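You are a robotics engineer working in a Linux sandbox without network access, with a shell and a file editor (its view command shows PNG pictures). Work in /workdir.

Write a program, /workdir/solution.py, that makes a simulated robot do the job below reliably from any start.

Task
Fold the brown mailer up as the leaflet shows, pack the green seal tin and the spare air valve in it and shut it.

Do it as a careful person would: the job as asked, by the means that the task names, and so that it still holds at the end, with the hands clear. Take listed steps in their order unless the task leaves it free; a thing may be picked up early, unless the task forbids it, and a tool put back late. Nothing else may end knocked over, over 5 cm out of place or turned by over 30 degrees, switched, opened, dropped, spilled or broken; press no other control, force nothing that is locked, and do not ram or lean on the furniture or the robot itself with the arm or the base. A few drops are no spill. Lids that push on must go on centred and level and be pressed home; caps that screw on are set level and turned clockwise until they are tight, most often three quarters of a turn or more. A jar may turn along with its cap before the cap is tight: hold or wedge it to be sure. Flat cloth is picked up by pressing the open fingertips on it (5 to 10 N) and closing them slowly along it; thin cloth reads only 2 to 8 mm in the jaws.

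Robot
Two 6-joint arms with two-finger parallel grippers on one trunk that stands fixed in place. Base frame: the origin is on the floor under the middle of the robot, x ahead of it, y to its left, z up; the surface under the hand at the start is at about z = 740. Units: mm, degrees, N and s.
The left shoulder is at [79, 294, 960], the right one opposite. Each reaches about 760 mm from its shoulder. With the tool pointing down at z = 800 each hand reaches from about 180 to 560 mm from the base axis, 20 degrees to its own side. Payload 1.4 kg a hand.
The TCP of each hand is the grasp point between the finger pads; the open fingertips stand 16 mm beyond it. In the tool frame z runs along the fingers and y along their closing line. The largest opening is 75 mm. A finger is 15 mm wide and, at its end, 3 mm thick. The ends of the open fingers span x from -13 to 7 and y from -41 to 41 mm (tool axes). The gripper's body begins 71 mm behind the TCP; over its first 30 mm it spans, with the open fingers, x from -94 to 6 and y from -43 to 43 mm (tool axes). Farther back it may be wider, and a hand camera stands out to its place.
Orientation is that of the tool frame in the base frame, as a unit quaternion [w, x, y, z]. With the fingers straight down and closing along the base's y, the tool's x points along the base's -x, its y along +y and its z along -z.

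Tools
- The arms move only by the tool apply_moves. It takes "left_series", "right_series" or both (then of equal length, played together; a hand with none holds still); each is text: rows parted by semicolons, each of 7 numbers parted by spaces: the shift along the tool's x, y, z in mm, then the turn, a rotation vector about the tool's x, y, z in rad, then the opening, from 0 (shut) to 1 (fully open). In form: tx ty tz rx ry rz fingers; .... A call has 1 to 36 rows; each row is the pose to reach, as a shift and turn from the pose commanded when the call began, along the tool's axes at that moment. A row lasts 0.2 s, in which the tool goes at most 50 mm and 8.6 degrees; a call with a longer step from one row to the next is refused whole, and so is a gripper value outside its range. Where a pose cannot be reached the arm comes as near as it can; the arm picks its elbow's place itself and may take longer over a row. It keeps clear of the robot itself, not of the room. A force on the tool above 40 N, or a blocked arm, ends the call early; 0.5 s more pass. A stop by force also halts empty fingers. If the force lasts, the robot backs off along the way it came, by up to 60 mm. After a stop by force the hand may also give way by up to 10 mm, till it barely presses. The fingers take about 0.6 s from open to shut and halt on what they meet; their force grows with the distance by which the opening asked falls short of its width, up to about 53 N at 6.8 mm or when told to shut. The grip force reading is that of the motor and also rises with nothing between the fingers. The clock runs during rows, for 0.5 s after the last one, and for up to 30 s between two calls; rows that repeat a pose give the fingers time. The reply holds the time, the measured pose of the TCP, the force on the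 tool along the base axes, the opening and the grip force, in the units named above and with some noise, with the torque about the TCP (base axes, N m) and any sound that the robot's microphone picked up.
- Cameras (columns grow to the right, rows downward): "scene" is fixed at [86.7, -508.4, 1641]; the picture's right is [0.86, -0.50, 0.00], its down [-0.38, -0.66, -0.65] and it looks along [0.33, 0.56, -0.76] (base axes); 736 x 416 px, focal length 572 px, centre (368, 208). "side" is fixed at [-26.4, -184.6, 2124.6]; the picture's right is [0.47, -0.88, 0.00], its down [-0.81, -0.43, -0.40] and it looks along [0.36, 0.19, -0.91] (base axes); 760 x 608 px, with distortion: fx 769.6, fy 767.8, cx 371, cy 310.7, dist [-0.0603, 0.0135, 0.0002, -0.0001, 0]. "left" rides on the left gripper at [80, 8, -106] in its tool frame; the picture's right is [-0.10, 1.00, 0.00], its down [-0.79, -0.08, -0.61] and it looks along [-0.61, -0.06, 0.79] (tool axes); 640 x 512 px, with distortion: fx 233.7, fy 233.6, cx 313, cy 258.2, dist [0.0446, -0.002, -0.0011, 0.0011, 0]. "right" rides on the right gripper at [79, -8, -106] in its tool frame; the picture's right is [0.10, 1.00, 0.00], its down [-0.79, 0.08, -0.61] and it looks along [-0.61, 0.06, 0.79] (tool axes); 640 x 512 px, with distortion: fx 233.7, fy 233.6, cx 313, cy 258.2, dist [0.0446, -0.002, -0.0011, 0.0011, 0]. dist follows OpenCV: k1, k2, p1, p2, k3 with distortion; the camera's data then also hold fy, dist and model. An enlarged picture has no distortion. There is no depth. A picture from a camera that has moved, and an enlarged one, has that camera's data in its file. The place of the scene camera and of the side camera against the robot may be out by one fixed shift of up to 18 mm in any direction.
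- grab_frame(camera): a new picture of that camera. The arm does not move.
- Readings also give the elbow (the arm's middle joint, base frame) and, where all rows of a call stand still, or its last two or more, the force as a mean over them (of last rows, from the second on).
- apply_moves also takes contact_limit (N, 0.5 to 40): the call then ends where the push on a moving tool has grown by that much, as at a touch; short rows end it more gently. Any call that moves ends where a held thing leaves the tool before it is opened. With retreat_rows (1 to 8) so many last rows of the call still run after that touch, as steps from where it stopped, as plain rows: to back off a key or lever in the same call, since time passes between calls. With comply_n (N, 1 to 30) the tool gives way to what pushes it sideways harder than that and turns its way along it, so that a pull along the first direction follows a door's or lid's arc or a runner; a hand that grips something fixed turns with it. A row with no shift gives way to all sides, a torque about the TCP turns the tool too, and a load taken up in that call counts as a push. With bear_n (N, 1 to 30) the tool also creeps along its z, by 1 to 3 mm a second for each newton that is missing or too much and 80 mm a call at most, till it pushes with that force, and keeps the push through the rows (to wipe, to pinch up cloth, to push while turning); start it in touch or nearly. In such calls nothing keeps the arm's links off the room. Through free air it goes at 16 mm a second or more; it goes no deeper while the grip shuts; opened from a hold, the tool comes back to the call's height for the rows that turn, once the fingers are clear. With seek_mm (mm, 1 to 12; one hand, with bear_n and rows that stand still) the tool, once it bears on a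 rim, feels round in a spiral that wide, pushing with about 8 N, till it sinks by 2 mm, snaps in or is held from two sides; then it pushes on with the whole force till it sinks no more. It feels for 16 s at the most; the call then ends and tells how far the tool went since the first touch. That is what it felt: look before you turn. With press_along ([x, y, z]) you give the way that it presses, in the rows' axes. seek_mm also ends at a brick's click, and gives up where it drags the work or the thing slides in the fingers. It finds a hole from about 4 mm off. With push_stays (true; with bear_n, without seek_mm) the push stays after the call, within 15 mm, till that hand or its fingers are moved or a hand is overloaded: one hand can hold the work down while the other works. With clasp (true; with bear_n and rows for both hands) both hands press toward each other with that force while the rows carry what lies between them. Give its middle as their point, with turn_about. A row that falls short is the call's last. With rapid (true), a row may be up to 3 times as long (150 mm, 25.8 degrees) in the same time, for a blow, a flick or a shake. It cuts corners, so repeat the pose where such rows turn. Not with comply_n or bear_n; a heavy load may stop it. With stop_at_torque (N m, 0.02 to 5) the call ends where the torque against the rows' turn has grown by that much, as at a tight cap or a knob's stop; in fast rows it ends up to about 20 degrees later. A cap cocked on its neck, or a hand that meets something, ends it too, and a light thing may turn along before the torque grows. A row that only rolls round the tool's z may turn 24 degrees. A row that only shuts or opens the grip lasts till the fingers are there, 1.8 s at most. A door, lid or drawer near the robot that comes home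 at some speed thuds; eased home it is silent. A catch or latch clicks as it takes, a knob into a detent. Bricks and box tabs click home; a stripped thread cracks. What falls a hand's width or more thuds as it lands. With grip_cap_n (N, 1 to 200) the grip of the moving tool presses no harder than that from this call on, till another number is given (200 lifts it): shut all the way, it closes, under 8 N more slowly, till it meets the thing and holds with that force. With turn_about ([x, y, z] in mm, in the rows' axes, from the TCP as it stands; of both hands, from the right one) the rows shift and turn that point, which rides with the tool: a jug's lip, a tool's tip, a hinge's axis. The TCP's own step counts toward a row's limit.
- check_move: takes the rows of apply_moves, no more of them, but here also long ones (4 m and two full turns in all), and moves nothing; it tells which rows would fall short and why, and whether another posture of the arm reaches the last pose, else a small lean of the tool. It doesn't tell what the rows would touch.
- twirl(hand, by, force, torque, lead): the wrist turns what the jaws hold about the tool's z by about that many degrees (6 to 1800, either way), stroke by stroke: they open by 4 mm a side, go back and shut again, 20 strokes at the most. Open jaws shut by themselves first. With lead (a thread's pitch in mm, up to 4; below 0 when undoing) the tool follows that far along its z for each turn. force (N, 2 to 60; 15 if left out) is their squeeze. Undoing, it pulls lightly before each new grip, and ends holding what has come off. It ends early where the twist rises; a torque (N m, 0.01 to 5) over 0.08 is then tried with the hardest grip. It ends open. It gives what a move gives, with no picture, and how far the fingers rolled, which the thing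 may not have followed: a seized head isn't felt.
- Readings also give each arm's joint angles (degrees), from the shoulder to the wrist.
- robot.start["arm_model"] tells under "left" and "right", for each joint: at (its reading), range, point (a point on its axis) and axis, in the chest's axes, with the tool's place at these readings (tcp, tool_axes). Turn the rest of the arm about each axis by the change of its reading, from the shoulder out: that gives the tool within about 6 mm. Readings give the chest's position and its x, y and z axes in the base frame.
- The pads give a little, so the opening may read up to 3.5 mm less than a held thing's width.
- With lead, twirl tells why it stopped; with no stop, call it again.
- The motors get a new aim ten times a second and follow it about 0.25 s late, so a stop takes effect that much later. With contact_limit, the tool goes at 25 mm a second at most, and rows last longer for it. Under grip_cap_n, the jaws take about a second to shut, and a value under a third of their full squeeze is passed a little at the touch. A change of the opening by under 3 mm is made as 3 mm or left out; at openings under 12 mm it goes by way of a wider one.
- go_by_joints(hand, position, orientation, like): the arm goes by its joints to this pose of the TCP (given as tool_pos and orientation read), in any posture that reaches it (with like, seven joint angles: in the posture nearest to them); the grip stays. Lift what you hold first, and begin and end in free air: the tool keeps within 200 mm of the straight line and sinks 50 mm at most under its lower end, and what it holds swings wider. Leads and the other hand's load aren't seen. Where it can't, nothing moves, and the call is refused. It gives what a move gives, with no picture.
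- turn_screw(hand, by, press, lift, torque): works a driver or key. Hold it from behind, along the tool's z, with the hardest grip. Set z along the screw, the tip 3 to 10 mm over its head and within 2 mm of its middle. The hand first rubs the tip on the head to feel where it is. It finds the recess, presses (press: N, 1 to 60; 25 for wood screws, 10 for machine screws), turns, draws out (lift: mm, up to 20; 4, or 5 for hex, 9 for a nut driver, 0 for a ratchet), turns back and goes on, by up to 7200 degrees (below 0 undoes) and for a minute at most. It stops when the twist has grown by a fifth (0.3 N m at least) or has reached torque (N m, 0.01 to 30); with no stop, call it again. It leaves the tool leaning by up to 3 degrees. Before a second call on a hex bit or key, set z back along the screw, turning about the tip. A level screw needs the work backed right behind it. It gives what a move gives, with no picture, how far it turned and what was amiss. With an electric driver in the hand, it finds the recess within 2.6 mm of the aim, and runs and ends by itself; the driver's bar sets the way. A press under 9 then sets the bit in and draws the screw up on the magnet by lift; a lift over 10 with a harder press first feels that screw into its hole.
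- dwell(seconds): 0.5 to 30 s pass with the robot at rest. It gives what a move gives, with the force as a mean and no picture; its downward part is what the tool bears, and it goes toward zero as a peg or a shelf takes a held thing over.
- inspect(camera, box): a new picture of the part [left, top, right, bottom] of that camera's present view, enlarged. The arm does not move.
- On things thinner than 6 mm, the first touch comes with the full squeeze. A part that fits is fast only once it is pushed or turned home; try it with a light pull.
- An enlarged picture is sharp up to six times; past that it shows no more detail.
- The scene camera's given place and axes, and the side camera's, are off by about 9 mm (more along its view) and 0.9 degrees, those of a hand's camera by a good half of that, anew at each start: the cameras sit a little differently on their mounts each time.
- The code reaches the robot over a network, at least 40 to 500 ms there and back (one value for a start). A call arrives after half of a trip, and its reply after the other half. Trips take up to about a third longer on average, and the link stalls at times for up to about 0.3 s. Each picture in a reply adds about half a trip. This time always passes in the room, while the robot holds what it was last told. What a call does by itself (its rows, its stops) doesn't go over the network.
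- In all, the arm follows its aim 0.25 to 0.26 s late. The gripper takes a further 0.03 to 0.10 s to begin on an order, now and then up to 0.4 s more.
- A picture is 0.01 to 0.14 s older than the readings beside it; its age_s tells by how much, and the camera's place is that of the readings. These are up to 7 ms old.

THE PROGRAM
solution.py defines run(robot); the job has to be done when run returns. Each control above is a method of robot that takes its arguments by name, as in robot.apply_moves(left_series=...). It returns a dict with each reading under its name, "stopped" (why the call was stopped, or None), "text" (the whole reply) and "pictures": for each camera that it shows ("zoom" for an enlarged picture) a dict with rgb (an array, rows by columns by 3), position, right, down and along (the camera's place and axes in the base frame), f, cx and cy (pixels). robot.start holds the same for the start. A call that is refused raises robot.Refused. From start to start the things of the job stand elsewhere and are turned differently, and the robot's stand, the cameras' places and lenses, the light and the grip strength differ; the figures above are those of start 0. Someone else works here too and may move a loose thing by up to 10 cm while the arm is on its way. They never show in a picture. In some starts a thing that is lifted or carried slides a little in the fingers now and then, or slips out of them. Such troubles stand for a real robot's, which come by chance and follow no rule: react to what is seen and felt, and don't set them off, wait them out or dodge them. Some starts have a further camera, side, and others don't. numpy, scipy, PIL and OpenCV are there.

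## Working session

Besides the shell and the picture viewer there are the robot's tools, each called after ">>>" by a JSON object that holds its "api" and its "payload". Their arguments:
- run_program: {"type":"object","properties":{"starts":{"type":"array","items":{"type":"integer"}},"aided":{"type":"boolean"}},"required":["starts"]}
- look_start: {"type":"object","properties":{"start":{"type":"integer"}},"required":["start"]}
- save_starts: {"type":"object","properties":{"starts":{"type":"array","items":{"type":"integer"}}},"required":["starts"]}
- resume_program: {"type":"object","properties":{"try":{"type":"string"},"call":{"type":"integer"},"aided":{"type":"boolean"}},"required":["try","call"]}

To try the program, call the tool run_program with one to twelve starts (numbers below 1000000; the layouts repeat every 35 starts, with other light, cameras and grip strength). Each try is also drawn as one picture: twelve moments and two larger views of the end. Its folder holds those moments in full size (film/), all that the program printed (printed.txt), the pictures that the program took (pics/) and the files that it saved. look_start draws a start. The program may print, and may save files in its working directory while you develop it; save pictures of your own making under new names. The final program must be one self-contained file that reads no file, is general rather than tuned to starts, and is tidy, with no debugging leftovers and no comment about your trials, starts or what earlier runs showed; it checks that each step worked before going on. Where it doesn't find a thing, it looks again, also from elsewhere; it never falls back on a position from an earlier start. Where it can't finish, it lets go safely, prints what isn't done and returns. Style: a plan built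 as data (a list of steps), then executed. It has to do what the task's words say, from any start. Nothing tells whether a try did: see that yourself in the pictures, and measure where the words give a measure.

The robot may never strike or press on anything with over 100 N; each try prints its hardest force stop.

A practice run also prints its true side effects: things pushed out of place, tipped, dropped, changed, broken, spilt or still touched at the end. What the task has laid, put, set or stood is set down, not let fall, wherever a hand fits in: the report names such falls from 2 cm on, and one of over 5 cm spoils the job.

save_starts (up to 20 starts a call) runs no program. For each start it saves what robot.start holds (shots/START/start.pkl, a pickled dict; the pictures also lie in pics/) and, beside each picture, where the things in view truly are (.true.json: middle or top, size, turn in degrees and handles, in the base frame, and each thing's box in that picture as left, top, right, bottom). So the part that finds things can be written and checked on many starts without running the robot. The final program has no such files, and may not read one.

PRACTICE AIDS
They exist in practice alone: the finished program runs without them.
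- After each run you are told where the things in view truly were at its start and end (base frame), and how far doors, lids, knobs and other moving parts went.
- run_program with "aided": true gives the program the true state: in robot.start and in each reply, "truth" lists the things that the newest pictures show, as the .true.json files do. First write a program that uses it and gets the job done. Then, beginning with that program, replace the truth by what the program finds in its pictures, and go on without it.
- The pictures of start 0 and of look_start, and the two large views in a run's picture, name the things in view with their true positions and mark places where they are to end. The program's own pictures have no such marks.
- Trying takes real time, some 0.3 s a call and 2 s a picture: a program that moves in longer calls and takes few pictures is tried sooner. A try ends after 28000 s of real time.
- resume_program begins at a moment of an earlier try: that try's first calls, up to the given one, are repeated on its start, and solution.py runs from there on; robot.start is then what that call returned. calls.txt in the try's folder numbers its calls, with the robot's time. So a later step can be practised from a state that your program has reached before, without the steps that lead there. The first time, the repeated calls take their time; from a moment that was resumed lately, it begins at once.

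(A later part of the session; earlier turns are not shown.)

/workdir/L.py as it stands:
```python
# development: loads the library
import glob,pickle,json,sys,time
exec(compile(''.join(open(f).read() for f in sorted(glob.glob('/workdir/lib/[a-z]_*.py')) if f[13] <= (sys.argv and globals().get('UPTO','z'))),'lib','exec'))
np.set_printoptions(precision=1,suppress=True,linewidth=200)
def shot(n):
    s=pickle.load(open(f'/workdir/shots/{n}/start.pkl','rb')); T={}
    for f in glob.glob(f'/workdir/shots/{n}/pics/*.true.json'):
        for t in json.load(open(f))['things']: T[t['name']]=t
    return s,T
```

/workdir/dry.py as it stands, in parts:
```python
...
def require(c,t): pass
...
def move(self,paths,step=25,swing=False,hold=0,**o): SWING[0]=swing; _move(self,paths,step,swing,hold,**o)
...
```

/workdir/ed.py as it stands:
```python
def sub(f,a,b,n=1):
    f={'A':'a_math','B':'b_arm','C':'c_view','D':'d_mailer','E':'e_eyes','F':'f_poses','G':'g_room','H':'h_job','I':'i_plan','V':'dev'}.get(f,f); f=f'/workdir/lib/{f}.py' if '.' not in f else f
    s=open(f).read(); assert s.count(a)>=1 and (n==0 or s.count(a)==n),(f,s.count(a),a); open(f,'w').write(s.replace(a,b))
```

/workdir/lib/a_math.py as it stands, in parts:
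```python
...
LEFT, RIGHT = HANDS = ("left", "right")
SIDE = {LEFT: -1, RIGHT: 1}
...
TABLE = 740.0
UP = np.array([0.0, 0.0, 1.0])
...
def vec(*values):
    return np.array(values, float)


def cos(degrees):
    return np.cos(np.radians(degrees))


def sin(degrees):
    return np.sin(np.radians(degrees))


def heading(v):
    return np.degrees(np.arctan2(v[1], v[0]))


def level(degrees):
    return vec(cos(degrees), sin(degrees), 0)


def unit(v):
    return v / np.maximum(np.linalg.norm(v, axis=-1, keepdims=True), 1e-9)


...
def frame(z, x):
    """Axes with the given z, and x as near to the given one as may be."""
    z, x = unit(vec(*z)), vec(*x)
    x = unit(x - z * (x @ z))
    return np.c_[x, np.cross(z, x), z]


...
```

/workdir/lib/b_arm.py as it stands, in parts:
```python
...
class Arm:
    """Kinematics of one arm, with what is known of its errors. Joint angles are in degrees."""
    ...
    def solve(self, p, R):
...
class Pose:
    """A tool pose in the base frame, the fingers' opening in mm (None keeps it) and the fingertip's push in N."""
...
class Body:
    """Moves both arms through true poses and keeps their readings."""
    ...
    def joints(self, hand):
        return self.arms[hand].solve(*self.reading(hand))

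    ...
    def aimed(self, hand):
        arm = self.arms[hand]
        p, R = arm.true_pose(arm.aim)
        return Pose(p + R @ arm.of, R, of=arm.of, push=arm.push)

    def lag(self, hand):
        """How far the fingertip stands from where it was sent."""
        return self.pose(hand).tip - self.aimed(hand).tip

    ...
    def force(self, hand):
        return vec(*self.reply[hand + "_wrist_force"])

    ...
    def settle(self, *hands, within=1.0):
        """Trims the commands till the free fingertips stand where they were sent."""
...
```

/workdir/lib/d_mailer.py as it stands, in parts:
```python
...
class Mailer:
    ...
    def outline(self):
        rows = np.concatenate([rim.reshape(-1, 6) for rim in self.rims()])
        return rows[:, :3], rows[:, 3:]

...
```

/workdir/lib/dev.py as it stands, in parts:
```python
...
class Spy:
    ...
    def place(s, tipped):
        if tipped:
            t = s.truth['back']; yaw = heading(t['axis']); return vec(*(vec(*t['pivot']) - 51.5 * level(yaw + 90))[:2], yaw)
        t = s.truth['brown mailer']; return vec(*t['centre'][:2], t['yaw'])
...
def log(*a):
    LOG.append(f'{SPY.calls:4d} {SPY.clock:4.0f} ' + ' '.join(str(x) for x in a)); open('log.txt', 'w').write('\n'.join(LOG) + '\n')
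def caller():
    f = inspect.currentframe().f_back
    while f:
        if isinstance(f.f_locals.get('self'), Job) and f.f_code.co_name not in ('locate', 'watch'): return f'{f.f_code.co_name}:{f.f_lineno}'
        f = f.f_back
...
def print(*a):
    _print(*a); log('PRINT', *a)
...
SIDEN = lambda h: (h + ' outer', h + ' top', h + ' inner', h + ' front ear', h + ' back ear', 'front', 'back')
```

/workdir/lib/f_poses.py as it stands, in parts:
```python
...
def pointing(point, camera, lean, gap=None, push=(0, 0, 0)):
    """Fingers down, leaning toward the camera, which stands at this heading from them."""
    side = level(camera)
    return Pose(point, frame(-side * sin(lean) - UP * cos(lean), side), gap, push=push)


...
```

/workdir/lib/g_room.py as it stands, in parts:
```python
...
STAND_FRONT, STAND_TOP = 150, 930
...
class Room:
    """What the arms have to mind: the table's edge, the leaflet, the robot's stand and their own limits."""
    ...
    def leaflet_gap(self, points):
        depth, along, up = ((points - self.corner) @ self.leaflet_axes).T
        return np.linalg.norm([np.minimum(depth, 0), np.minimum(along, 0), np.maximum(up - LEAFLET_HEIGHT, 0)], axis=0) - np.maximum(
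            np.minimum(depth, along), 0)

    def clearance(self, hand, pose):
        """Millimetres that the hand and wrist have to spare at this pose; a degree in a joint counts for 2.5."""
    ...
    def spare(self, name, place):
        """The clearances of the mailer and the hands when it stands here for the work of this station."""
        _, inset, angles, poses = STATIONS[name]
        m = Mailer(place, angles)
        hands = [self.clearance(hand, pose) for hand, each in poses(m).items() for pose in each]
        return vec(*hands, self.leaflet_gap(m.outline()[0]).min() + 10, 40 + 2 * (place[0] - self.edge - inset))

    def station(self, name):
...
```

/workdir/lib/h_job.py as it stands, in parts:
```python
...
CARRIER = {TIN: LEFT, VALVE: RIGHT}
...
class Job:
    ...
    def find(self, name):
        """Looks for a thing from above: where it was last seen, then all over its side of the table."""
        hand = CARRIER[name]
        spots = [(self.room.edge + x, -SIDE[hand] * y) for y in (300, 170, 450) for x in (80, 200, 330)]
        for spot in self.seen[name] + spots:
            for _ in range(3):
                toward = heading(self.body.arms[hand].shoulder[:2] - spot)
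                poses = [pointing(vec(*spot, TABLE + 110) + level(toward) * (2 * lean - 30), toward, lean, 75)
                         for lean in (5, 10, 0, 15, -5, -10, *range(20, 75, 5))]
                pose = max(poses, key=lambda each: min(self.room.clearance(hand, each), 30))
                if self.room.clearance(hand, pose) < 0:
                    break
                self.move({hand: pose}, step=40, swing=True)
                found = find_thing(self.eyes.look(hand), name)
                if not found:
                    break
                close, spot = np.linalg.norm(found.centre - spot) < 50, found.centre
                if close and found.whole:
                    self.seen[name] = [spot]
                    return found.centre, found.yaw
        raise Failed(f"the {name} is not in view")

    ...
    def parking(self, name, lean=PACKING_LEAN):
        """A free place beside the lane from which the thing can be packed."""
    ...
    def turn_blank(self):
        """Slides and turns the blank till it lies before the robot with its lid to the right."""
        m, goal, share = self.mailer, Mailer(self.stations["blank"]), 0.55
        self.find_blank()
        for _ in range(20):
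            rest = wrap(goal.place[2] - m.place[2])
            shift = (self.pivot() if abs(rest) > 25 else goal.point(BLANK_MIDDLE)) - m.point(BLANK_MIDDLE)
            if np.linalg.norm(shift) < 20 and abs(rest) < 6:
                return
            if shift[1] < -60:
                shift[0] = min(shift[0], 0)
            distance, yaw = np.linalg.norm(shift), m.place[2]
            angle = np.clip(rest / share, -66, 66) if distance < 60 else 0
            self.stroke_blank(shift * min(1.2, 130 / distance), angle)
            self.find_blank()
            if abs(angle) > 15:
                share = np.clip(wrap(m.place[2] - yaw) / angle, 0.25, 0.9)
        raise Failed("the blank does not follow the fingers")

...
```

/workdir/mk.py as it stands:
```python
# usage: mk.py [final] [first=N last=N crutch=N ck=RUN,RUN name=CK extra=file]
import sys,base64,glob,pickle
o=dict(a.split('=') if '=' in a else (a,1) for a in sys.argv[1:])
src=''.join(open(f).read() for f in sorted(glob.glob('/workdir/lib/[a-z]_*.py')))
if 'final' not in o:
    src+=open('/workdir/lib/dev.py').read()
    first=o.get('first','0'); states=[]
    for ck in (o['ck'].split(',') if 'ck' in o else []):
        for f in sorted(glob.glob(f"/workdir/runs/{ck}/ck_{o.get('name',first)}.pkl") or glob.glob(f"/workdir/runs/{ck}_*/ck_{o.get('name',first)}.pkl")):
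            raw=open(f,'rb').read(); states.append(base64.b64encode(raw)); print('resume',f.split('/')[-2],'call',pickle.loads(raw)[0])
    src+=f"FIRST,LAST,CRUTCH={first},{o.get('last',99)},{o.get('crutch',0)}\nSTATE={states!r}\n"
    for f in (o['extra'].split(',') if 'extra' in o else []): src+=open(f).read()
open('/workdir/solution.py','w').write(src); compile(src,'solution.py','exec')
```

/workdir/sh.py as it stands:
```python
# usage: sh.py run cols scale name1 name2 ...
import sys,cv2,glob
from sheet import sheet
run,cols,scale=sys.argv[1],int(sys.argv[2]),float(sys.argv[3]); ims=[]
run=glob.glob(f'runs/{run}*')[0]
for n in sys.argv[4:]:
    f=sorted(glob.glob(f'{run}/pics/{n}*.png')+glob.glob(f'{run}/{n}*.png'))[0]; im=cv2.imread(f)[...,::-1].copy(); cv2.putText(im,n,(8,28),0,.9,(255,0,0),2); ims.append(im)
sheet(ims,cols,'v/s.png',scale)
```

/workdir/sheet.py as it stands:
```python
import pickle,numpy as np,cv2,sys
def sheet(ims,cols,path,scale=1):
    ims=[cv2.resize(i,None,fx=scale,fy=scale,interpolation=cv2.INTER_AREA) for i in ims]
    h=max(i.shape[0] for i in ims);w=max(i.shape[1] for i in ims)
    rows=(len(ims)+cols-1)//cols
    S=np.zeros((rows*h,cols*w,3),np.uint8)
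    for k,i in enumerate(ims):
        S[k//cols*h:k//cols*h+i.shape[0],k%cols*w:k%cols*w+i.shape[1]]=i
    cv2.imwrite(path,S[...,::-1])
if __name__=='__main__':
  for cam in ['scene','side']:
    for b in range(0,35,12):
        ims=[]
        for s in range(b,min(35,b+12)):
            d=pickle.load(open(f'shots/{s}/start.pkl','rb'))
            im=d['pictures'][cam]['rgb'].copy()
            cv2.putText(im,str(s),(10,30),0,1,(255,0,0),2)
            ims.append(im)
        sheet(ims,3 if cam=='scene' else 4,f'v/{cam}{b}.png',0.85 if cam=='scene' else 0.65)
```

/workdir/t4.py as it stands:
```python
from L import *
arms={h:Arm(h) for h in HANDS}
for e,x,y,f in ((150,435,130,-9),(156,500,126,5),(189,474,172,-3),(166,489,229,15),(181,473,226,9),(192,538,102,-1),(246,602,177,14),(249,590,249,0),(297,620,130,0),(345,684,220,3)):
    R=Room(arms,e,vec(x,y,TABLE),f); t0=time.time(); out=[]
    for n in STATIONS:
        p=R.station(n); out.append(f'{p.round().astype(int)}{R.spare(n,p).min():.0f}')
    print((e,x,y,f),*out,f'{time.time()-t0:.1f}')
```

```bash
cd /workdir && cut -c1-170 runs/130_start10/log.txt | sed -E 's/  +/ /g' | sed -n 2,16p; sed -n 50,70p runs/130_start10/calls.txt | tr '\n' ';'; echo; cut -c1-170 runs/120_start10/log.txt | sed -E 's/  +/ /g' | sed -n 3,8p; ls runs/130_start10/pics | grep png | tr '\n' ' '; grep -n "valve" runs/130_start10/printed.txt | head -3
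```

```text
 45 92 miss [1. 1.1 0.4 1.1 0.7 2. 1.3 0.9 0.9 1.8 0.6 1.5 0.9 1.7 2.1 1.1 2. 2.4] room 342.0 [678. 166. 740.] 3.0 [[427, -45, 183], [422, -130, -89], [422, -5, -9
 45 92 == 1 make room: the valve
 47 96 find valve [716.0, -259.0] err [-11.9 -17.8] 10
 49 98 find valve [716.0, -259.0] err [-11.8 -14.4] 8
 63 120 STOP pick:1293 stopped in row 3 (right hand): the held thing left the tool; the commanded pose is now the measured one
 64 124 PRINT make room: the valve: the valve is not in the jaws
 72 138 find valve [717.0, -260.0] err [-12.6 -18.2] 8
 74 139 find valve [717.0, -260.0] err [-11.2 -18.1] 8
 84 151 find valve [787.0, -264.0] err [-13. -19.5] 10
 84 151 LIMIT pull_nearer:1265 right joint 3 [ 2.8 84.9 13. 30.9 0.4 -0.9]
 85 153 LIMIT pull_nearer:1266 right joint 3 [ 2.8 84.9 13. 30.9 0.4 -0.9]
 86 155 LIMIT pull_nearer:1266 right joint 3 [ 2.8 84.9 13. 30.9 0.4 -0.9]
 87 156 LIMIT pull_nearer:1266 right joint 3 [ 2.8 84.9 13. 30.9 0.4 -0.9]
 88 158 LIMIT pull_nearer:1266 right joint 3 [ 2.8 84.9 13. 30.9 0.4 -0.9]
 89 159 LIMIT pull_nearer:1267 right joint 3 [ 2.8 89.2 13. 26.6 0.4 -0.9]
50 100.6 s apply_moves;51 101.8 s apply_moves;52 103.0 s apply_moves;53 104.1 s apply_moves;54 105.3 s apply_moves;55 105.7 s grab_frame;56 107.5 s apply_moves;57 108.7 s apply_moves;58 109.9 s apply_moves;59 111.0 s apply_moves;60 112.2 s apply_moves;61 113.8 s apply_moves;62 117.7 s apply_moves;63 119.6 s apply_moves;64 124.0 s apply_moves;65 125.2 s apply_moves;66 126.7 s apply_moves;67 128.9 s apply_moves;68 130.3 s apply_moves;69 132.1 s apply_moves;70 134.2 s apply_moves;
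 45 92 == 1 make room: the valve
 47 97 find valve [716.0, -259.0] err [-11.4 -18. ] 10
 49 98 find valve [716.0, -259.0] err [-12. -14.2] 12
 69 132 find valve [422.0, -412.0] err [-19.3 -9.6] 3
 70 137 == 2 make room: the tin
 72 139 find tin [496.0, 315.0] err [-0.2 -6.4] 
000_left.png 000_right.png 000_scene.png 000_side.png 004_left.png 005_right.png 007_scene.png 011_left.png 013_left.png 016_left.png 018_left.png 021_left.png 024_left.png 026_left.png 029_left.png 033_right.png 035_right.png 038_right.png 041_right.png 043_right.png 046_right.png 048_right.png 051_right.png 053_left.png 055_right.png 058_left.png 060_right.png 063_right.png 070_right.png 091_right.png 094_right.png 100_right.png 103_right.png 105_right.png 117_right.png 124_right.png 132_right.png 134_right.png 1:make room: the valve: the valve is not in the jaws
2:make room: the valve: stopped in row 8 (right hand): the force on the tool passed its limit at 46 N (the readings are from after the stop); the commanded pose is now the measured one
4:make room: the valve: stopped in row 8 (right hand): the arm was blocked; the commanded pose is now the measured one
```

```bash
cd /workdir && python3 sh.py 130_start10 3 0.8 070_right 091_right 094_right 100_right 103_right 105_right; sed -n 70,86p runs/130_start10/calls.txt | tr '\n' ';'
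```

```text
70 134.2 s apply_moves;71 137.5 s apply_moves;72 137.9 s grab_frame;73 139.4 s apply_moves;74 139.8 s grab_frame;75 141.8 s apply_moves;76 143.0 s apply_moves;77 144.2 s apply_moves;78 145.3 s apply_moves;79 146.5 s apply_moves;80 147.0 s grab_frame;81 149.0 s apply_moves;82 149.4 s grab_frame;83 151.1 s apply_moves;84 151.5 s grab_frame;85 153.3 s apply_moves;86 154.7 s apply_moves;
```

View /workdir/v/s.png

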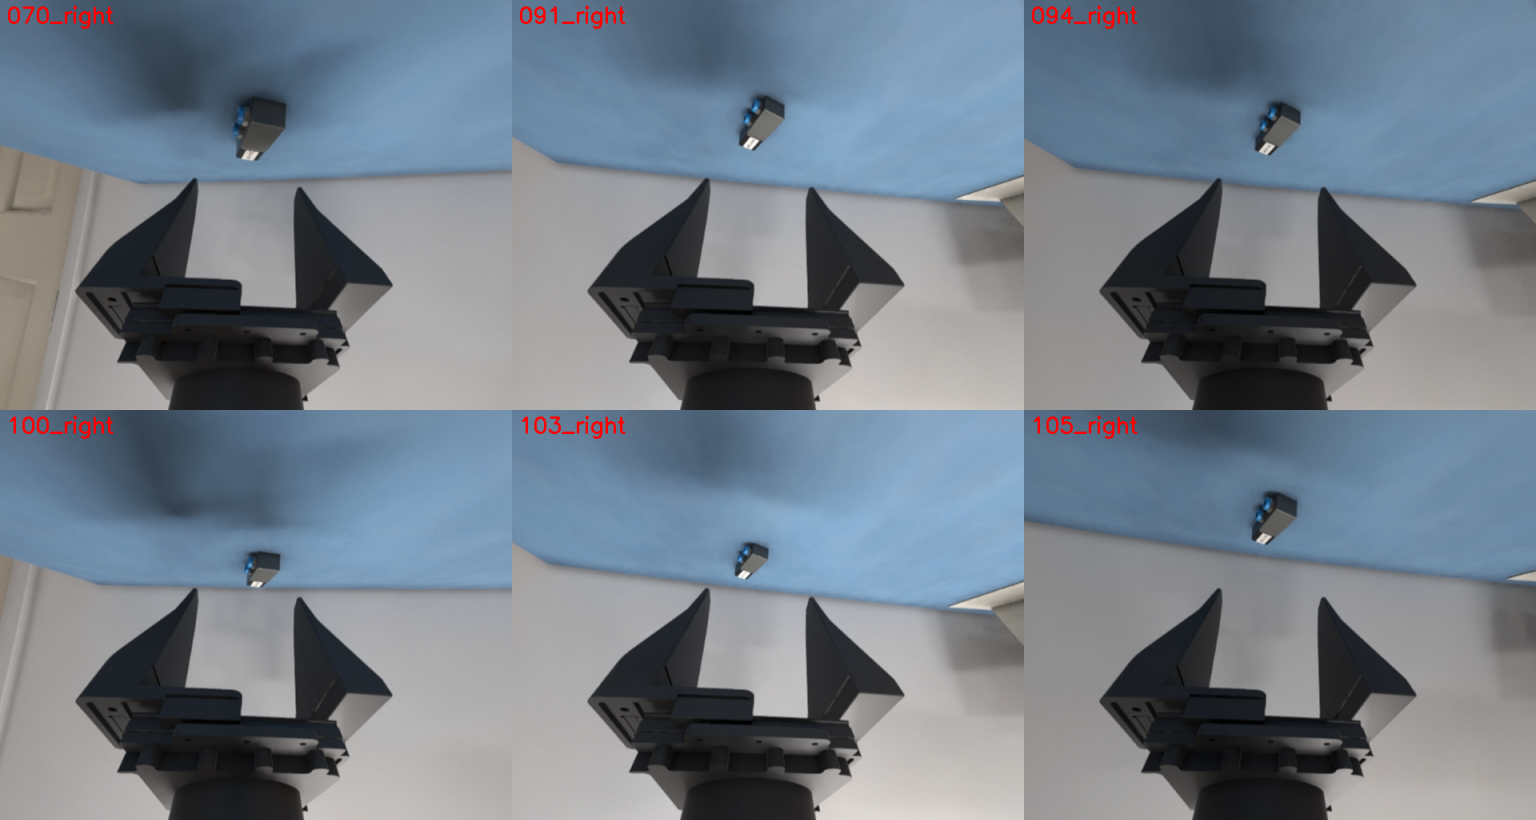

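```bash
cd /workdir && cat > /tmp/r.py <<'E'
from L import *
arms={h:Arm(h) for h in HANDS}
R=Room(arms,342,vec(678,166,TABLE),3)
for cam in (0,90,-90):
  for lean in (48,55,62,68,72):
    out=[]
    for d in range(640,770,10):
        c=vec(60+d,-280); toward=heading(arms[RIGHT].shoulder[:2]-c)
        ax=frame(-level(toward)*sin(lean)-UP*cos(lean), level(toward+cam))
        p=Pose(vec(*c,TABLE+20),ax); q=arms[RIGHT].solve(p.p,p.R)
        out.append(f'{R.clearance(RIGHT,p):.0f}/{q[2]:.0f}')
    print(cam,lean,*out)
E
PYTHONPATH=. python3 /tmp/r.py; python3 - <<'E'
import json,glob,numpy as np
import os
for f in sorted(glob.glob('/workdir/shots/*/'),key=lambda s:int(s.split('/')[-2])):
    T={}
    for j in glob.glob(f+'**/*.true.json',recursive=True):
        d=json.load(open(j)); d=d if isinstance(d,list) else d.get('things',d)
        for t in d: T[t['name']]=t
    o=[]
    for n,s in (('spare air valve',-300),('green seal tin',300)):
        if n in T: c=T[n].get('centre') or T[n].get('middle'); o.append(round(np.hypot(c[0]-60,c[1]-s)))
    print(f.split('/')[-2],o,end='; ')
E
```

```text
0 [532, 349]; 1 [512, 358]; 2 [254, 271]; 3 [361, 449]; 4 [347, 344]; 5 [478, 329]; 6 [406, 408]; 7 [271, 334]; 8 [221, 186]; 9 [421, 379]; 10 [657, 436]; 11 [355, 212]; 12 [330, 354]; 13 [277, 377]; 14 [340, 283]; 15 [369, 444]; 16 [332, 313]; 17 [325, 325]; 18 [430, 298]; 19 [260, 224]; 20 [323, 256]; 21 [529, 367]; 22 [424, 503]; 23 [457, 326]; 24 [291, 416]; 25 [538, 479]; 26 [370, 342]; 27 [406, 242]; 28 [220, 421]; 29 [454, 403]; 30 [561, 456]; 31 [339, 344]; 32 [632, 471]; 33 [354, 302]; 34 [409, 334]; Traceback (most recent call last):
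  File "/tmp/r.py", line 1, in <module>
    from L import *
  File "/workdir/L.py", line 3, in <module>
    exec(compile(''.join(open(f).read() for f in sorted(glob.glob('/workdir/lib/[a-z]_*.py')) if f[13] <= (sys.argv and globals().get('UPTO','z'))),'lib','exec'))
    ~~~~^^^^^^^^^^^^^^^^^^^^^^^^^^^^^^^^^^^^^^^^^^^^^^^^^^^^^^^^^^^^^^^^^^^^^^^^^^^^^^^^^^^^^^^^^^^^^^^^^^^^^^^^^^^^^^^^^^^^^^^^^^^^^^^^^^^^^^^^^^^^^^^^^^^^^^^^^^
  File "lib", line 4, in <module>
ModuleNotFoundError: No module named 'cv2'
```

```bash
cd /workdir && cp /tmp/r.py x/r.py && python3 -c "exec(open('x/r.py').read())"
```

```text
0 48 115/68 95/63 75/58 55/51 35/44 15/33 -15/14 -15/14 -15/14 -15/14 -15/14 -15/14 -15/14
0 55 138/79 133/75 122/70 102/65 82/60 62/54 42/47 22/37 1/21 -15/14 -15/14 -15/14 -15/14
0 62 139/86 135/82 130/78 125/74 120/70 100/65 80/59 61/53 41/46 21/37 -5/18 -15/14 -15/14
0 68 114/91 119/87 124/84 124/80 119/75 114/71 106/66 86/61 66/55 47/48 27/40 7/27 -15/14
0 72 95/93 100/89 105/86 111/82 117/78 112/74 107/69 99/64 79/59 60/53 40/46 20/36 -8/17
90 48 71/80 70/76 70/71 70/67 70/61 68/56 48/49 28/40 8/28 -15/14 -15/14 -15/14 -15/14
90 55 70/87 70/83 69/79 69/75 69/70 69/65 69/60 63/54 43/47 23/38 3/23 -15/14 -15/14
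90 62 69/91 68/87 68/84 68/80 68/76 68/71 68/66 68/61 68/56 48/49 29/41 9/29 -15/14
90 68 67/93 67/89 67/86 67/82 67/78 67/74 67/70 67/65 67/59 61/53 42/47 22/38 3/22
90 72 67/93 66/90 66/86 66/83 66/79 66/75 66/70 66/66 66/61 65/55 46/48 27/40 7/27
-90 48 71/80 70/76 70/71 70/67 70/61 68/56 48/49 28/40 8/28 -15/14 -15/14 -15/14 -15/14
-90 55 70/87 70/83 69/79 69/75 69/70 69/65 69/60 63/54 43/47 23/38 3/23 -15/14 -15/14
-90 62 69/91 68/87 68/84 68/80 68/76 68/71 68/66 68/61 68/56 48/49 29/41 9/29 -15/14
-90 68 67/93 67/89 67/86 67/82 67/78 67/74 67/70 67/65 67/59 61/53 42/47 22/38 3/22
-90 72 67/93 66/90 66/86 66/83 66/79 66/75 66/70 66/66 66/61 65/55 46/48 27/40 7/27
```

```bash
cd /workdir && cat > /tmp/e.py <<'E'
from ed import sub
sub('H','''        hand = CARRIER[name]
        way = self.body.arms[hand].shoulder[:2] - centre
        require(np.linalg.norm(way) > 450, f"the {name} is out of reach")
        toward, goal = heading(way), centre + 150 * unit(self.parking(name) - centre)

        def at(place, height, press=0):
            return pointing(vec(*place, TABLE + height), toward, 48, 0, (0, 0, -press))

        self.move({hand: at(centre, 60)}, step=30, swing=True)
        self.body.settle(hand)
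        self.move({hand: [at(centre, 24), at(centre, 22, 5), at(goal, 22, 5), at(goal, 24), at(goal, 90)]}, step=10)
        self.seen[name] = [goal]
''','''        """Presses a fingertip on a thing that lies too far away to be gripped, and draws it toward the robot."""
        hand = CARRIER[name]
        toward, goal = heading(self.body.arms[hand].shoulder[:2] - centre), centre + 130 * unit(self.parking(name) - centre)

        def at(lean, place, height, press=0):
            axes = frame(-level(toward) * sin(lean) - UP * cos(lean), level(toward + 90 * SIDE[hand]))
            return Pose(vec(*place, TABLE + height), axes, 0, push=(0, 0, -press))

        leans = [lean for lean in (45, 55, 62, 68) if all(self.room.clearance(hand, at(lean, place, 20)) > 15 for place in (centre, goal))]
        require(leans, f"the {name} is out of reach")
        self.move({hand: at(leans[0], centre, 90)}, step=30, swing=True)
        self.move({hand: at(leans[0], centre, 38)}, step=10)
        self.body.settle(hand)
        stroke = (centre, 24), (centre, 19, 6), (goal, 19, 6), (goal, 22), (goal, 100)
        self.move({hand: [at(leans[0], *row) for row in stroke]}, step=8)
        self.seen[name] = [goal]
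''')
sub('G','''        return vec(*hands, self.leaflet_gap(m.outline()[0]).min() + 10, 40 + 2 * (place[0] - self.edge - inset))
''','''        rim = m.outline()[0]
        return vec(*hands, self.leaflet_gap(rim).min() + 10, 10 + 2 * (rim[:, 0].min() - STAND_FRONT), 40 + 2 * (place[0] - self.edge - inset))
''')
sub('H','''            if np.linalg.norm(shift) < 20 and abs(rest) < 6:
''','''            if np.linalg.norm(shift) < 20 and abs(rest) < 6 and m.outline()[0][:, 0].min() > STAND_FRONT + 5:
''')
E
python3 -c "exec(open('/tmp/e.py').read())"; python3 t4.py; cut -c1-200 runs/130_start2/log.txt | sed -E 's/  +/ /g' | grep -A30 "== 8"
```

```text
(150, 435, 130, -9) [391 -40 194]39 [ 393 -261  -89]34 [370 -11 -77]36 [369  39 -79]37 [ 437  -24 -111]40 0.8
(156, 500, 126, 5) [406 -46 184]40 [ 410 -226  -89]39 [409  -7 -89]40 [377  26 -81]39 [ 437  -19 -110]40 0.8
(189, 474, 172, -3) [397 -43 187]40 [ 405 -203  -88]40 [403  -7 -87]40 [376  28 -80]39 [ 437  -17 -109]40 0.7
(166, 489, 229, 15) [410 -45 183]50 [ 415 -130  -89]44 [414  -7 -90]40 [368  40 -78]36 [ 437  -17 -109]40 0.5
(181, 473, 226, 9) [410 -46 183]40 [ 413 -147  -88]40 [411  -6 -86]40 [368  61 -77]36 [ 437  -17 -109]40 0.8
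(192, 538, 102, -1) [410 -45 183]47 [ 411 -230  -88]39 [415  -5 -90]57 [407  -3 -86]40 [ 437  -19 -110]40 0.5
(246, 602, 177, 14) [410 -45 183]63 [ 415 -130  -89]46 [415  -5 -90]57 [415  -5 -89]43 [ 437  -17 -109]40 0.3
(249, 590, 249, 0) [410 -45 183]63 [ 415 -130  -89]56 [415  -5 -90]57 [415  -5 -89]55 [ 437  -17 -109]40 0.3
(297, 620, 130, 0) [410 -45 183]63 [ 415 -130  -89]46 [415  -5 -90]57 [415  -5 -89]55 [ 437  -17 -109]40 0.3
(345, 684, 220, 3) [430 -45 183]40 [ 425 -130  -89]40 [425  -5 -90]40 [425  -5 -89]40 [ 437  -17 -109]40 0.4
 231 415 == 8 hold both walls upright
 243 432 loc square_walls:1599 [405 -15 -89] err [-1 1 0] front=87 back=89(-1) mis 0.07 BAD
 243 432 loc square_walls:1599 [405 -15 -89] err [-1 1 0] front=87 back=89(-1) mis 0.07 BAD
 257 453 loc square_walls:1610 [405 -15 -90] err [0 2 1] LFE=90 front=87 back=89(-1) mis 0.06 
 257 453 == 9 roll the right side in
 267 471 loc roll_side:1630 [405 -9 -90] err [-2 2 0] LFE=92 front=87 RFE=96 mis 0.09 BAD
 267 471 loc roll_side:1630 [405 -9 -90] err [-2 2 0] LFE=92 front=87 RFE=96 mis 0.09 BAD
 270 477 == 10 lock the right side
 271 478 STOP click_side:1642 stopped in row 3 (right hand): the held thing left the tool; the commanded pose is now the measured one
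 278 491 HEAR click_side:1646 heard: click
 291 507 loc finish_side:1668 [406 -9 -90] err [0 0 1] LFE=92 front=88 mis 0.10 BAD
 291 507 loc finish_side:1668 [406 -9 -90] err [0 0 1] LFE=92 front=88 mis 0.10 BAD
 291 507 == 11 roll the left side in
 295 514 loc carry:1139 [ 408 -221 -87] err [ 3 -1 0] LFE=92 front=88 mis 0.05 
 308 535 loc roll_side:1630 [ 411 -228 -88] err [-1 -1 1] LFE=111 LT=35 front=88 LBE=111 mis 0.13 BAD
 308 535 loc roll_side:1630 [ 411 -228 -88] err [ 0 -1 1] LFE=111 LT=35 front=88 LBE=111 mis 0.13 BAD
 311 541 == 12 lock the left side
 325 562 PRINT lock the left side: the side wall's tab has not clicked
 331 572 PRINT NOT DONE 12 lock the left side
```

```bash
cd /workdir && cat > x/e.py <<'E'
T=('raise_side','roll_side'); TH=(LEFT,); TNM=SIDEN(LEFT)[:5]; CAM='right'; SPLIT=True
E
python3 mk.py first=11 last=12 ck=130_start2 extra=x/t.py,x/e.py
```

```text
resume 130_start2 call 291
```

>>> {"api": "resume_program", "payload": {"try": "130_start2", "call": 291, "aided": true}}

```text
start 2: the program ran to its end; ended at 549 s after 42 calls; force stops 0; side effects: parcel right side is still touched; parcel right inner is still touched; parcel left side is still touched; parcel left inner is still touched; picture: runs/135_start2/film.png
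truly, at the start (base frame, mm): brown mailer middle [374.0, 7.0, 741.0], turned -99.0 degrees; green seal tin middle [331.0, 299.0, 748.0], turned -179.0 degrees; brown mailer inside top [378.0, 6.0, 743.0], turned -99.0 degrees; spare air valve middle [314.0, -303.0, 749.0], turned 92.0 degrees; brown mailer left front ear middle [313.0, 131.0, 741.0], turned to -0.0 degrees (shut 90.0, open 0.0); brown mailer left outer wall middle [394.0, 129.0, 741.0], turned to -0.0 degrees (shut 90.0, open 0.0); brown mailer left wall top middle [400.0, 162.0, 741.0], turned to -0.0 degrees (shut 90.0, open 0.0); brown mailer left inner wall middle [405.0, 195.0, 741.0], turned to -0.0 degrees (shut 90.0, open 0.0); brown mailer front wall middle [293.0, 20.0, 741.0], turned to 0.0 degrees (shut 90.0, open 0.0); brown mailer right front ear middle [276.0, -91.0, 741.0], turned to -0.0 degrees (shut 90.0, open 0.0); brown mailer left back ear middle [472.0, 104.0, 741.0], turned to 0.0 degrees (shut 90.0, open 0.0); brown mailer right outer wall middle [354.0, -116.0, 741.0], turned to -0.0 degrees (shut 90.0, open 0.0); brown mailer right wall top middle [348.0, -149.0, 741.0], turned to -0.0 degrees (shut 90.0, open 0.0); brown mailer right inner wall middle [343.0, -182.0, 741.0], turned to -0.0 degrees (shut 90.0, open 0.0); brown mailer back wall middle [455.0, -7.0, 741.0], turned to -0.0 degrees (shut 90.0, open 0.0); brown mailer right back ear middle [435.0, -118.0, 741.0], turned to 0.0 degrees (shut 90.0, open 0.0)
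truly, at the end (base frame, mm): brown mailer middle [408.0, -220.0, 741.0], turned -86.0 degrees; green seal tin middle [331.0, 299.0, 748.0], turned -179.0 degrees; brown mailer inside top [412.0, -220.0, 743.0], turned -86.0 degrees; spare air valve middle [380.0, -510.0, 749.0], turned 179.0 degrees; brown mailer right front ear middle [385.0, -312.0, 771.0], turned to 89.5 degrees (shut 90.0, open 0.0); brown mailer left wall top middle [402.0, -130.0, 802.0], turned to 98.4 degrees (shut 90.0, open 0.0); brown mailer right inner wall middle [414.0, -307.0, 774.0], turned to 97.2 degrees (shut 90.0, open 0.0); brown mailer right wall top middle [414.0, -310.0, 803.0], turned to 83.2 degrees (shut 90.0, open 0.0); brown mailer right outer wall middle [414.0, -314.0, 772.0], turned to 89.6 degrees (shut 90.0, open 0.0); brown mailer left front ear middle [373.0, -134.0, 771.0], turned to 94.2 degrees (shut 90.0, open 0.0); brown mailer left inner wall middle [404.0, -154.0, 780.0], turned to 38.5 degrees (shut 90.0, open 0.0); brown mailer left outer wall middle [402.0, -127.0, 772.0], turned to 89.7 degrees (shut 90.0, open 0.0); brown mailer right back ear middle [444.0, -308.0, 771.0], turned to 89.4 degrees (shut 90.0, open 0.0); brown mailer left back ear middle [432.0, -129.0, 771.0], turned to 91.5 degrees (shut 90.0, open 0.0); brown mailer left lid wing middle [456.0, -113.0, 852.0], turned to 1.2 degrees (shut 90.0, open 0.0); brown mailer front wall middle [356.0, -224.0, 772.0], turned to 89.3 degrees (shut 90.0, open 0.0)
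truly, parts that move: brown mailer left front ear turns from 90 (shut) to 0 (open) degrees: -0 at the start, -24.9 to 165.7 on the way, 94.2 at the end; brown mailer left outer wall turns from 90 (shut) to 0 (open) degrees: -0 at the start, -0.9 to 90.5 on the way, 89.7 at the end; brown mailer left wall top turns from 90 (shut) to 0 (open) degrees: -0 at the start, -0 to 98.4 on the way, 98.4 at the end; brown mailer left inner wall turns from 90 (shut) to 0 (open) degrees: -0 at the start, -0 to 38.5 on the way, 38.5 at the end; brown mailer front wall turns from 90 (shut) to 0 (open) degrees: 0 at the start, -4.7 to 147.1 on the way, 89.3 at the end; brown mailer right front ear turns from 90 (shut) to 0 (open) degrees: -0 at the start, -24.9 to 164.4 on the way, 89.5 at the end; brown mailer left back ear turns from 90 (shut) to 0 (open) degrees: 0 at the start, -0.1 to 155.5 on the way, 91.5 at the end; brown mailer right outer wall turns from 90 (shut) to 0 (open) degrees: -0 at the start, -1 to 90.4 on the way, 89.6 at the end
DONE 548s
```

```bash
cd /workdir && cut -c1-200 $(ls -d runs/* | tail -1)/log.txt | sed -E 's/  +/ /g'; ls $(ls -d runs/* | tail -1)/pics | grep png | tail -25 | tr '\n' ' '
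```

```text
 291 507 == 11 roll the left side in
 295 513 loc carry:1140 [ 407 -220 -87] err [ 3 -1 1] front=88 LFE=92 mis 0.05 
 297 517 1627 l[-249 -6 70] lag[-1 5 0] F[1 0 4] g0 LO=1 LT=0 LI=-0 LFE=92 d [-2 -8] -1 t2
 299 519 1628 l[-235 0 15] lag[ 3 10 3] F[-3 -1 3] g0 LO=1 LT=0 LI=-0 LFE=92? d [-2 -9] -1 t2
 305 524 1630 l[-204 -7 17] lag[-1 2 5] F[-6 -1 4] g0 LO=2 LT=0 LI=0 LFE=92 d [ 3 -10] -1 t2
 307 526 1631 l[-199 -6 27] lag[0 3 9] F[ 0 4 -7] g0 LO=11 LT=6 LI=6 LFE=92 d [ -1 -11] -1 t2
 309 528 1632 l[-195 -9 34] lag[0 4 9] F[-2 1 -6] g0 LO=14 LT=8 LI=7 LFE=92 d [-2 -5] -1 
 311 530 1633.0 l[-179 -6 61] lag[ 1 6 13] F[-2 0 -5] g0 LO=25 LT=10 LI=10 LFE=92 LBE=92 d [-2 -3] 0 
 313 531 1633.1 l[-157 -7 81] lag[ 0 5 15] F[-2 0 -5] g10 LO=48 LT=7 LI=6 LFE=92 LBE=92 d [-2 -3] 0 
 315 533 1633.2 l[-136 -9 92] lag[-1 4 15] F[-1 1 -5] g25 LO=67 LT=6 LI=6 LFE=92 LBE=92 d [-2 -2] 0 
 317 534 1633.3 l[-114 -10 93] lag[-1 4 14] F[-6 -4 2] g40 LO=84 LT=6 LI=5 LFE=92 LBE=92 d [-2 -2] 0 
 319 536 1638.0 l[-98 -10 95] lag[-2 3 14] F[-7 -4 2] g40 LO=90 LT=9 LI=8 LFE=92 LBE=92 d [-2 -2] 0 
 321 538 1638.1 l[-87 -11 90] lag[-3 3 14] F[-7 -3 4] g43 LO=90 LT=22 LI=13 LFE=92 LBE=92 d [-2 -1] 0 
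 323 539 1638.2 l[-79 -11 80] lag[-1 3 16] F[-8 -4 8] g43 LO=90 LT=39 LI=13 LFE=92 LBE=92 d [-2 -1] 0 
 325 541 1638.3 l[-82 -14 59] lag[-4 1 9] F[0 0 5] g46 LO=89 LT=70 LI=12 LFE=94 LBE=92 d [-2 -1] 0 
 327 541 loc roll_side:1640 [ 408 -220 -86] err [-1 -2 0] front=88 LFE=94 LT=70 mis 0.07 BAD
 327 541 loc roll_side:1640 [ 408 -220 -86] err [-1 -2 0] front=88 LFE=94 LT=70 mis 0.07 BAD
 329 545 1642 l[-83 -14 55] lag[-4 4 12] F[-6 -3 4] g46 LO=86 LT=91 LI=9 LFE=94 LBE=92 d [-2 1] -0 
 331 546 1642 l[-83 -13 56] lag[-2 5 17] F[-5 -3 5] g36 LO=86 LT=94 LI=12 LFE=97 LBE=92 d [-2 1] -0 
 332 548 STOP roll_side:1642 stopped in row 3 (left hand): the held thing left the tool; the commanded pose is now the measured one
 333 548 1642 l[-85 -11 55] lag[0 0 0] F[8 3 3] g21 LO=90 LT=98 LI=38 LFE=94 LBE=92 d [-2 1] -0 
 333 548 PRINT DONE 548s
333_right.png 336_left.png 337_right.png 339_right.png 341_right.png 348_right.png 350_right.png 352_right.png 354_right.png 356_right.png 358_right.png 360_right.png 362_right.png 364_right.png 366_right.png 368_right.png 369_left.png 370_right.png 372_right.png 374_right.png 376_right.png 
```

```bash
cd /workdir && cat > x/e.py <<'E'
def settle(self, *hands, within=1.0):
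    for _ in range(5):
        for hand in hands:
            arm=self.arms[hand]
            log('settle',caller(),hand[0],'lag',self.lag(hand),'dq',np.round(self.joints(hand)-arm.aim,2).tolist(),'trim',arm.trim,'lead',arm.lead,'F',self.force(hand),'q',arm.aim.round())
        off = [hand for hand in hands if np.linalg.norm(self.lag(hand)) > within]
        if not off or _==4:
            return
        for hand in off:
            arm = self.arms[hand]
            arm.trim = np.clip(arm.trim + 0.9 * (arm.aim - self.joints(hand)), -3, 3)
        self.move({hand: self.aimed(hand) for hand in off})
Body.settle=settle
E
python3 mk.py first=11 last=12 ck=130_start2 extra=x/e.py; python3 - <<'E'
import pickle,glob,numpy as np
np.set_printoptions(precision=1,suppress=True,linewidth=200)
for d in ('130_start2','130_start12','130_start16'):
  print(d)
  for k in range(3,20):
    try: c,s=pickle.load(open(f'runs/{d}/ck_{k}.pkl','rb'))
    except Exception as e: continue
    A=s[2]['body'][2]['arms']; print(' ',k,*[A[h][2]['trim'] for h in A])
E
```

```text
resume 130_start2 call 291
130_start2
  3 [0. 0. 0. 0. 0. 0.] [-0.  -0.7 -0.2  0.5  0.9  1.1]
  4 [-0.1 -0.5 -0.1  0.9 -0.3 -0. ] [ 0.  -0.1 -0.3  0.2  0.3 -0.3]
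  5 [-0.1 -0.5 -0.1  0.9 -0.3 -0. ] [ 0.  -0.1 -0.3  0.2  0.3 -0.3]
  6 [-0.1 -0.5 -0.1  0.9 -0.3 -0. ] [ 0.1  0.8 -0.6  1.2 -0.2  1.5]
  7 [-0.1 -0.5 -0.1  0.9 -0.3 -0. ] [ 0.1  0.8 -0.6  1.2 -0.2  1.5]
  8 [ 0.  -0.4 -0.3  0.2 -0.5 -1.1] [ 0.1  0.8 -0.6  1.2 -0.2  1.5]
  9 [ 0.1 -0.1 -0.3  0.8  1.4 -0. ] [ 0.1  0.2 -0.5  0.7  0.2 -0.2]
  10 [ 0.1 -0.1 -0.3  0.8  1.4 -0. ] [ 0.  -0.  -0.3 -0.6 -0.2 -0.1]
  11 [ 0.1 -0.1 -0.3  0.8  1.4 -0. ] [ 0.3  0.6 -0.6  1.5  0.3 -0.8]
  12 [ 0.3 -1.1  0.3  3.  -1.1  3. ] [ 0.3  0.6 -0.6  1.5  0.3 -0.8]
130_start12
  3 [0. 0. 0. 0. 0. 0.] [-0.1 -0.7 -0.2  0.7  0.5 -1.1]
  4 [ 0.1 -0.1 -0.3  1.1 -0.4  0.5] [ 0.  -0.  -0.5  0.5  0.5 -0.3]
  5 [ 0.1 -0.1 -0.3  1.1 -0.4  0.5] [ 0.  -0.  -0.5  0.5  0.5 -0.3]
  6 [ 0.1 -0.1 -0.3  1.1 -0.4  0.5] [-0.   0.1 -0.8  1.4 -0.5  1.4]
  7 [ 0.1 -0.1 -0.3  1.1 -0.4  0.5] [-0.   0.1 -0.8  1.4 -0.5  1.4]
  8 [ 0.  -0.3 -0.2  1.  -0.4 -0.9] [-0.   0.1 -0.8  1.4 -0.5  1.4]
  9 [ 0.2 -0.  -0.5  0.7 -0.  -0.2] [ 0.2  0.1 -0.1 -0.1  0.7 -1. ]
  10 [ 0.2 -0.  -0.5  0.7 -0.  -0.2] [-0.1 -0.5 -0.3  1.6 -0.5 -0.6]
  11 [ 0.2 -0.  -0.5  0.7 -0.  -0.2] [-0.2  0.3 -0.1  0.6  1.4 -0.5]
  12 [-0.1 -0.4  0.6  0.4 -0.6  1. ] [-0.2  0.3 -0.1  0.6  1.4 -0.5]
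  13 [-0.1 -0.4  0.6  0.4 -0.6  1. ] [-0.2  0.3 -0.1  0.6  1.4 -0.5]
  14 [-0.1 -0.4  0.6  0.4 -0.6  1. ] [-0.2 -0.3 -0.3  0.1 -1.2  1.3]
  15 [ 0.  -0.2 -0.1  0.8  0.4 -1.5] [-0.2 -0.3 -0.3  0.1 -1.2  1.3]
  16 [ 0.1 -0.3  0.5  0.2  0.3  0.1] [-0.2 -0.3 -0.3  0.1 -1.2  1.3]
  17 [ 0.1 -0.3  0.5  0.2  0.3  0.1] [ 0.  -0.2 -0.4  1.2  1.5 -1.3]
  18 [ 0.1 -0.3  0.5  0.2  0.3  0.1] [ 0.1 -0.3  0.4  0.6  0.1 -1.3]
  19 [ 0.1 -0.3  0.5  0.2  0.3  0.1] [ 0.1 -0.5  0.8 -0.8  0.2 -0.2]
130_start16
  3 [-0.1 -0.8 -0.1  0.2 -0.6  0.2] [ 0.1 -0.6 -0.2  0.  -0.7  0.5]
  4 [ 0.  -0.2 -0.2  0.2 -0.1  0.3] [ 0.1 -0.1 -0.  -0.2  0.2 -0.2]
  5 [ 0.  -0.2 -0.2  0.2 -0.1  0.3] [ 0.1 -0.1 -0.  -0.2  0.2 -0.2]
  6 [ 0.  -0.2 -0.2  0.2 -0.1  0.3] [-0.  -0.2 -0.5  1.2 -0.1  0.9]
  7 [ 0.  -0.2 -0.2  0.2 -0.1  0.3] [-0.  -0.2 -0.5  1.2 -0.1  0.9]
  8 [ 0.  -0.5 -0.2  0.9 -0.7 -1.1] [-0.  -0.2 -0.5  1.2 -0.1  0.9]
  9 [ 0.1 -0.2 -0.1 -0.2  1.1  0.1] [-0.1  0.8 -0.4  0.1  1.2 -1.4]
  10 [ 0.1 -0.2 -0.1 -0.2  1.1  0.1] [ 0.2 -0.9 -0.4  0.3 -0.8  0.3]
  11 [ 0.1 -0.2 -0.1 -0.2  1.1  0.1] [ 0.2  0.8 -0.6  0.8 -0.9 -0.9]
  12 [ 0.1 -0.5  0.5  1.1 -1.7  0.5] [ 0.2  0.8 -0.6  0.8 -0.9 -0.9]
  13 [ 0.1 -0.5  0.5  1.1 -1.7  0.5] [ 0.2  0.8 -0.6  0.8 -0.9 -0.9]
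  14 [ 0.1 -0.5  0.5  1.1 -1.7  0.5] [-0.1 -0.1 -0.6  0.9 -1.2  1. ]
  15 [-0.1 -0.4 -0.2  0.7  1.6 -1.3] [-0.1 -0.1 -0.6  0.9 -1.2  1. ]
  16 [-0.  -0.5  0.6  0.4 -1.4  1.5] [-0.1 -0.1 -0.6  0.9 -1.2  1. ]
  17 [-0.  -0.5  0.6  0.4 -1.4  1.5] [-0.1 -0.2 -0.1  0.7  1.7 -1.4]
  18 [-0.  -0.5  0.6  0.4 -1.4  1.5] [-0.  -0.2  0.1  0.6  0.8 -1.6]
  19 [-0.  -0.5  0.6  0.4 -1.4  1.5] [-0.   0.5 -0.4  1.1  0.4 -0.5]
```

>>> {"api": "resume_program", "payload": {"try": "130_start2", "call": 291, "aided": true}}

```text
start 2: the program ran to its end; ended at 541 s after 20 calls; force stops 0; side effects: parcel right side is still touched; parcel right inner is still touched; parcel left side is still touched; parcel left roll is still touched; parcel left inner is still touched; picture: runs/136_start2/film.png
truly, at the start (base frame, mm): brown mailer middle [374.0, 7.0, 741.0], turned -99.0 degrees; green seal tin middle [331.0, 299.0, 748.0], turned -179.0 degrees; brown mailer inside top [378.0, 6.0, 743.0], turned -99.0 degrees; spare air valve middle [314.0, -303.0, 749.0], turned 92.0 degrees; brown mailer left front ear middle [313.0, 131.0, 741.0], turned to -0.0 degrees (shut 90.0, open 0.0); brown mailer left outer wall middle [394.0, 129.0, 741.0], turned to -0.0 degrees (shut 90.0, open 0.0); brown mailer left wall top middle [400.0, 162.0, 741.0], turned to -0.0 degrees (shut 90.0, open 0.0); brown mailer left inner wall middle [405.0, 195.0, 741.0], turned to -0.0 degrees (shut 90.0, open 0.0); brown mailer front wall middle [293.0, 20.0, 741.0], turned to 0.0 degrees (shut 90.0, open 0.0); brown mailer right front ear middle [276.0, -91.0, 741.0], turned to -0.0 degrees (shut 90.0, open 0.0); brown mailer left back ear middle [472.0, 104.0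, 741.0], turned to 0.0 degrees (shut 90.0, open 0.0); brown mailer right outer wall middle [354.0, -116.0, 741.0], turned to -0.0 degrees (shut 90.0, open 0.0); brown mailer right wall top middle [348.0, -149.0, 741.0], turned to -0.0 degrees (shut 90.0, open 0.0); brown mailer right inner wall middle [343.0, -182.0, 741.0], turned to -0.0 degrees (shut 90.0, open 0.0); brown mailer back wall middle [455.0, -7.0, 741.0], turned to -0.0 degrees (shut 90.0, open 0.0); brown mailer right back ear middle [435.0, -118.0, 741.0], turned to 0.0 degrees (shut 90.0, open 0.0)
truly, at the end (base frame, mm): brown mailer middle [415.0, -233.0, 741.0], turned -89.0 degrees; green seal tin middle [331.0, 299.0, 748.0], turned -179.0 degrees; brown mailer inside top [419.0, -233.0, 743.0], turned -89.0 degrees; spare air valve middle [380.0, -510.0, 749.0], turned 179.0 degrees; brown mailer right front ear middle [387.0, -323.0, 771.0], turned to 90.0 degrees (shut 90.0, open 0.0); brown mailer left wall top middle [413.0, -144.0, 803.0], turned to 76.9 degrees (shut 90.0, open 0.0); brown mailer right inner wall middle [416.0, -319.0, 773.0], turned to 95.8 degrees (shut 90.0, open 0.0); brown mailer right outer wall middle [417.0, -326.0, 772.0], turned to 90.4 degrees (shut 90.0, open 0.0); brown mailer right wall top middle [417.0, -322.0, 803.0], turned to 84.6 degrees (shut 90.0, open 0.0); brown mailer left inner wall middle [413.0, -176.0, 805.0], turned to 10.2 degrees (shut 90.0, open 0.0); brown mailer left front ear middle [382.0, -148.0, 771.0], turned to 101.1 degrees (shut 90.0, open 0.0); brown mailer left outer wall middle [412.0, -140.0, 772.0], turned to 90.7 degrees (shut 90.0, open 0.0); brown mailer right back ear middle [446.0, -322.0, 771.0], turned to 90.0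 degrees (shut 90.0, open 0.0); brown mailer left back ear middle [443.0, -146.0, 771.0], turned to 101.0 degrees (shut 90.0, open 0.0); brown mailer left lid wing middle [467.0, -127.0, 852.0], turned to 1.2 degrees (shut 90.0, open 0.0); brown mailer front wall middle [362.0, -234.0, 772.0], turned to 88.3 degrees (shut 90.0, open 0.0)
truly, parts that move: brown mailer left front ear turns from 90 (shut) to 0 (open) degrees: -0 at the start, -0 to 112.1 on the way, 101.1 at the end; brown mailer left outer wall turns from 90 (shut) to 0 (open) degrees: -0 at the start, -0 to 91.1 on the way, 90.7 at the end; brown mailer left wall top turns from 90 (shut) to 0 (open) degrees: -0 at the start, -0 to 76.9 on the way, 76.9 at the end; brown mailer left inner wall turns from 90 (shut) to 0 (open) degrees: -0 at the start, -0 to 12.2 on the way, 10.2 at the end; brown mailer front wall turns from 90 (shut) to 0 (open) degrees: 0 at the start, 0 to 88.5 on the way, 88.3 at the end; brown mailer right front ear turns from 90 (shut) to 0 (open) degrees: -0 at the start, -0 to 90 on the way, 90 at the end; brown mailer left back ear turns from 90 (shut) to 0 (open) degrees: 0 at the start, 0 to 111.9 on the way, 101 at the end; brown mailer right outer wall turns from 90 (shut) to 0 (open) degrees: -0 at the start, -0 to 90.4 on the way, 90.4 at the end
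DONE 541s
```

```bash
cd /workdir && cut -c1-260 $(ls -d runs/* | tail -1)/log.txt | sed -E 's/  +/ /g'
```

```text
 291 507 == 11 roll the left side in
 295 513 loc carry:1140 [ 407 -221 -87] err [ 3 -1 0] front=88 LFE=92 mis 0.05 
 297 519 settle raise_side:1629 l lag [10.7 -2.1 3. ] dq [-0.08, 0.48, -0.53, -2.0, 1.66, -2.3] trim [ 0.1 -0.1 -0.3 0.8 1.4 -0. ] lead [ 0. 0.3 -0.3 -0.8 0.7 -0.7] F [-2.5 1.9 4.8] q [-26. 41. 137. -49. -31. -47.]
 298 520 settle raise_side:1629 l lag [ 8.2 -2.2 3.3] dq [-0.14, 0.47, -0.05, -2.73, 1.28, -1.62] trim [ 0.1 -0.6 0.2 2.6 -0.1 2.1] lead [ 0. 0.3 -0.3 -0.7 0.7 -0.7] F [-1.6 0.9 -2. ] q [-26. 41. 137. -49. -31. -47.]
 299 521 settle raise_side:1629 l lag [ 6.1 -2.3 4.6] dq [0.0, 0.14, -0.06, -2.09, 0.32, -0.69] trim [ 0.3 -1. 0.2 3. -1.3 3. ] lead [ 0. 0.3 -0.3 -0.7 0.7 -0.7] F [ 1.3 -0.6 -6.5] q [-26. 41. 137. -49. -31. -47.]
 300 522 settle raise_side:1629 l lag [ 5. -2.9 5.5] dq [-0.12, -0.13, 0.0, -1.85, 0.21, -0.34] trim [ 0.3 -1.1 0.3 3. -1.6 3. ] lead [ 0. 0.3 -0.3 -0.7 0.7 -0.7] F [ 2.4 -1.9 -7. ] q [-26. 41. 137. -49. -31. -47.]
 301 522 settle raise_side:1629 l lag [ 4.4 -2.4 6. ] dq [0.16, -0.11, -0.07, -1.62, -0.51, -0.37] trim [ 0.4 -1. 0.3 3. -1.8 3. ] lead [ 0. 0.3 -0.3 -0.7 0.7 -0.7] F [ 0.2 -0.7 -2.8] q [-26. 41. 137. -49. -31. -47.]
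 308 534 loc roll_side:1640 [ 412 -228 -88] err [-1 -1 1] front=88 LFE=112 LT=35 LBE=112 mis 0.14 BAD
 308 534 loc roll_side:1640 [ 412 -228 -88] err [-1 -1 1] front=88 LFE=112 LT=35 LBE=112 mis 0.14 BAD
 311 541 PRINT DONE 541s
```

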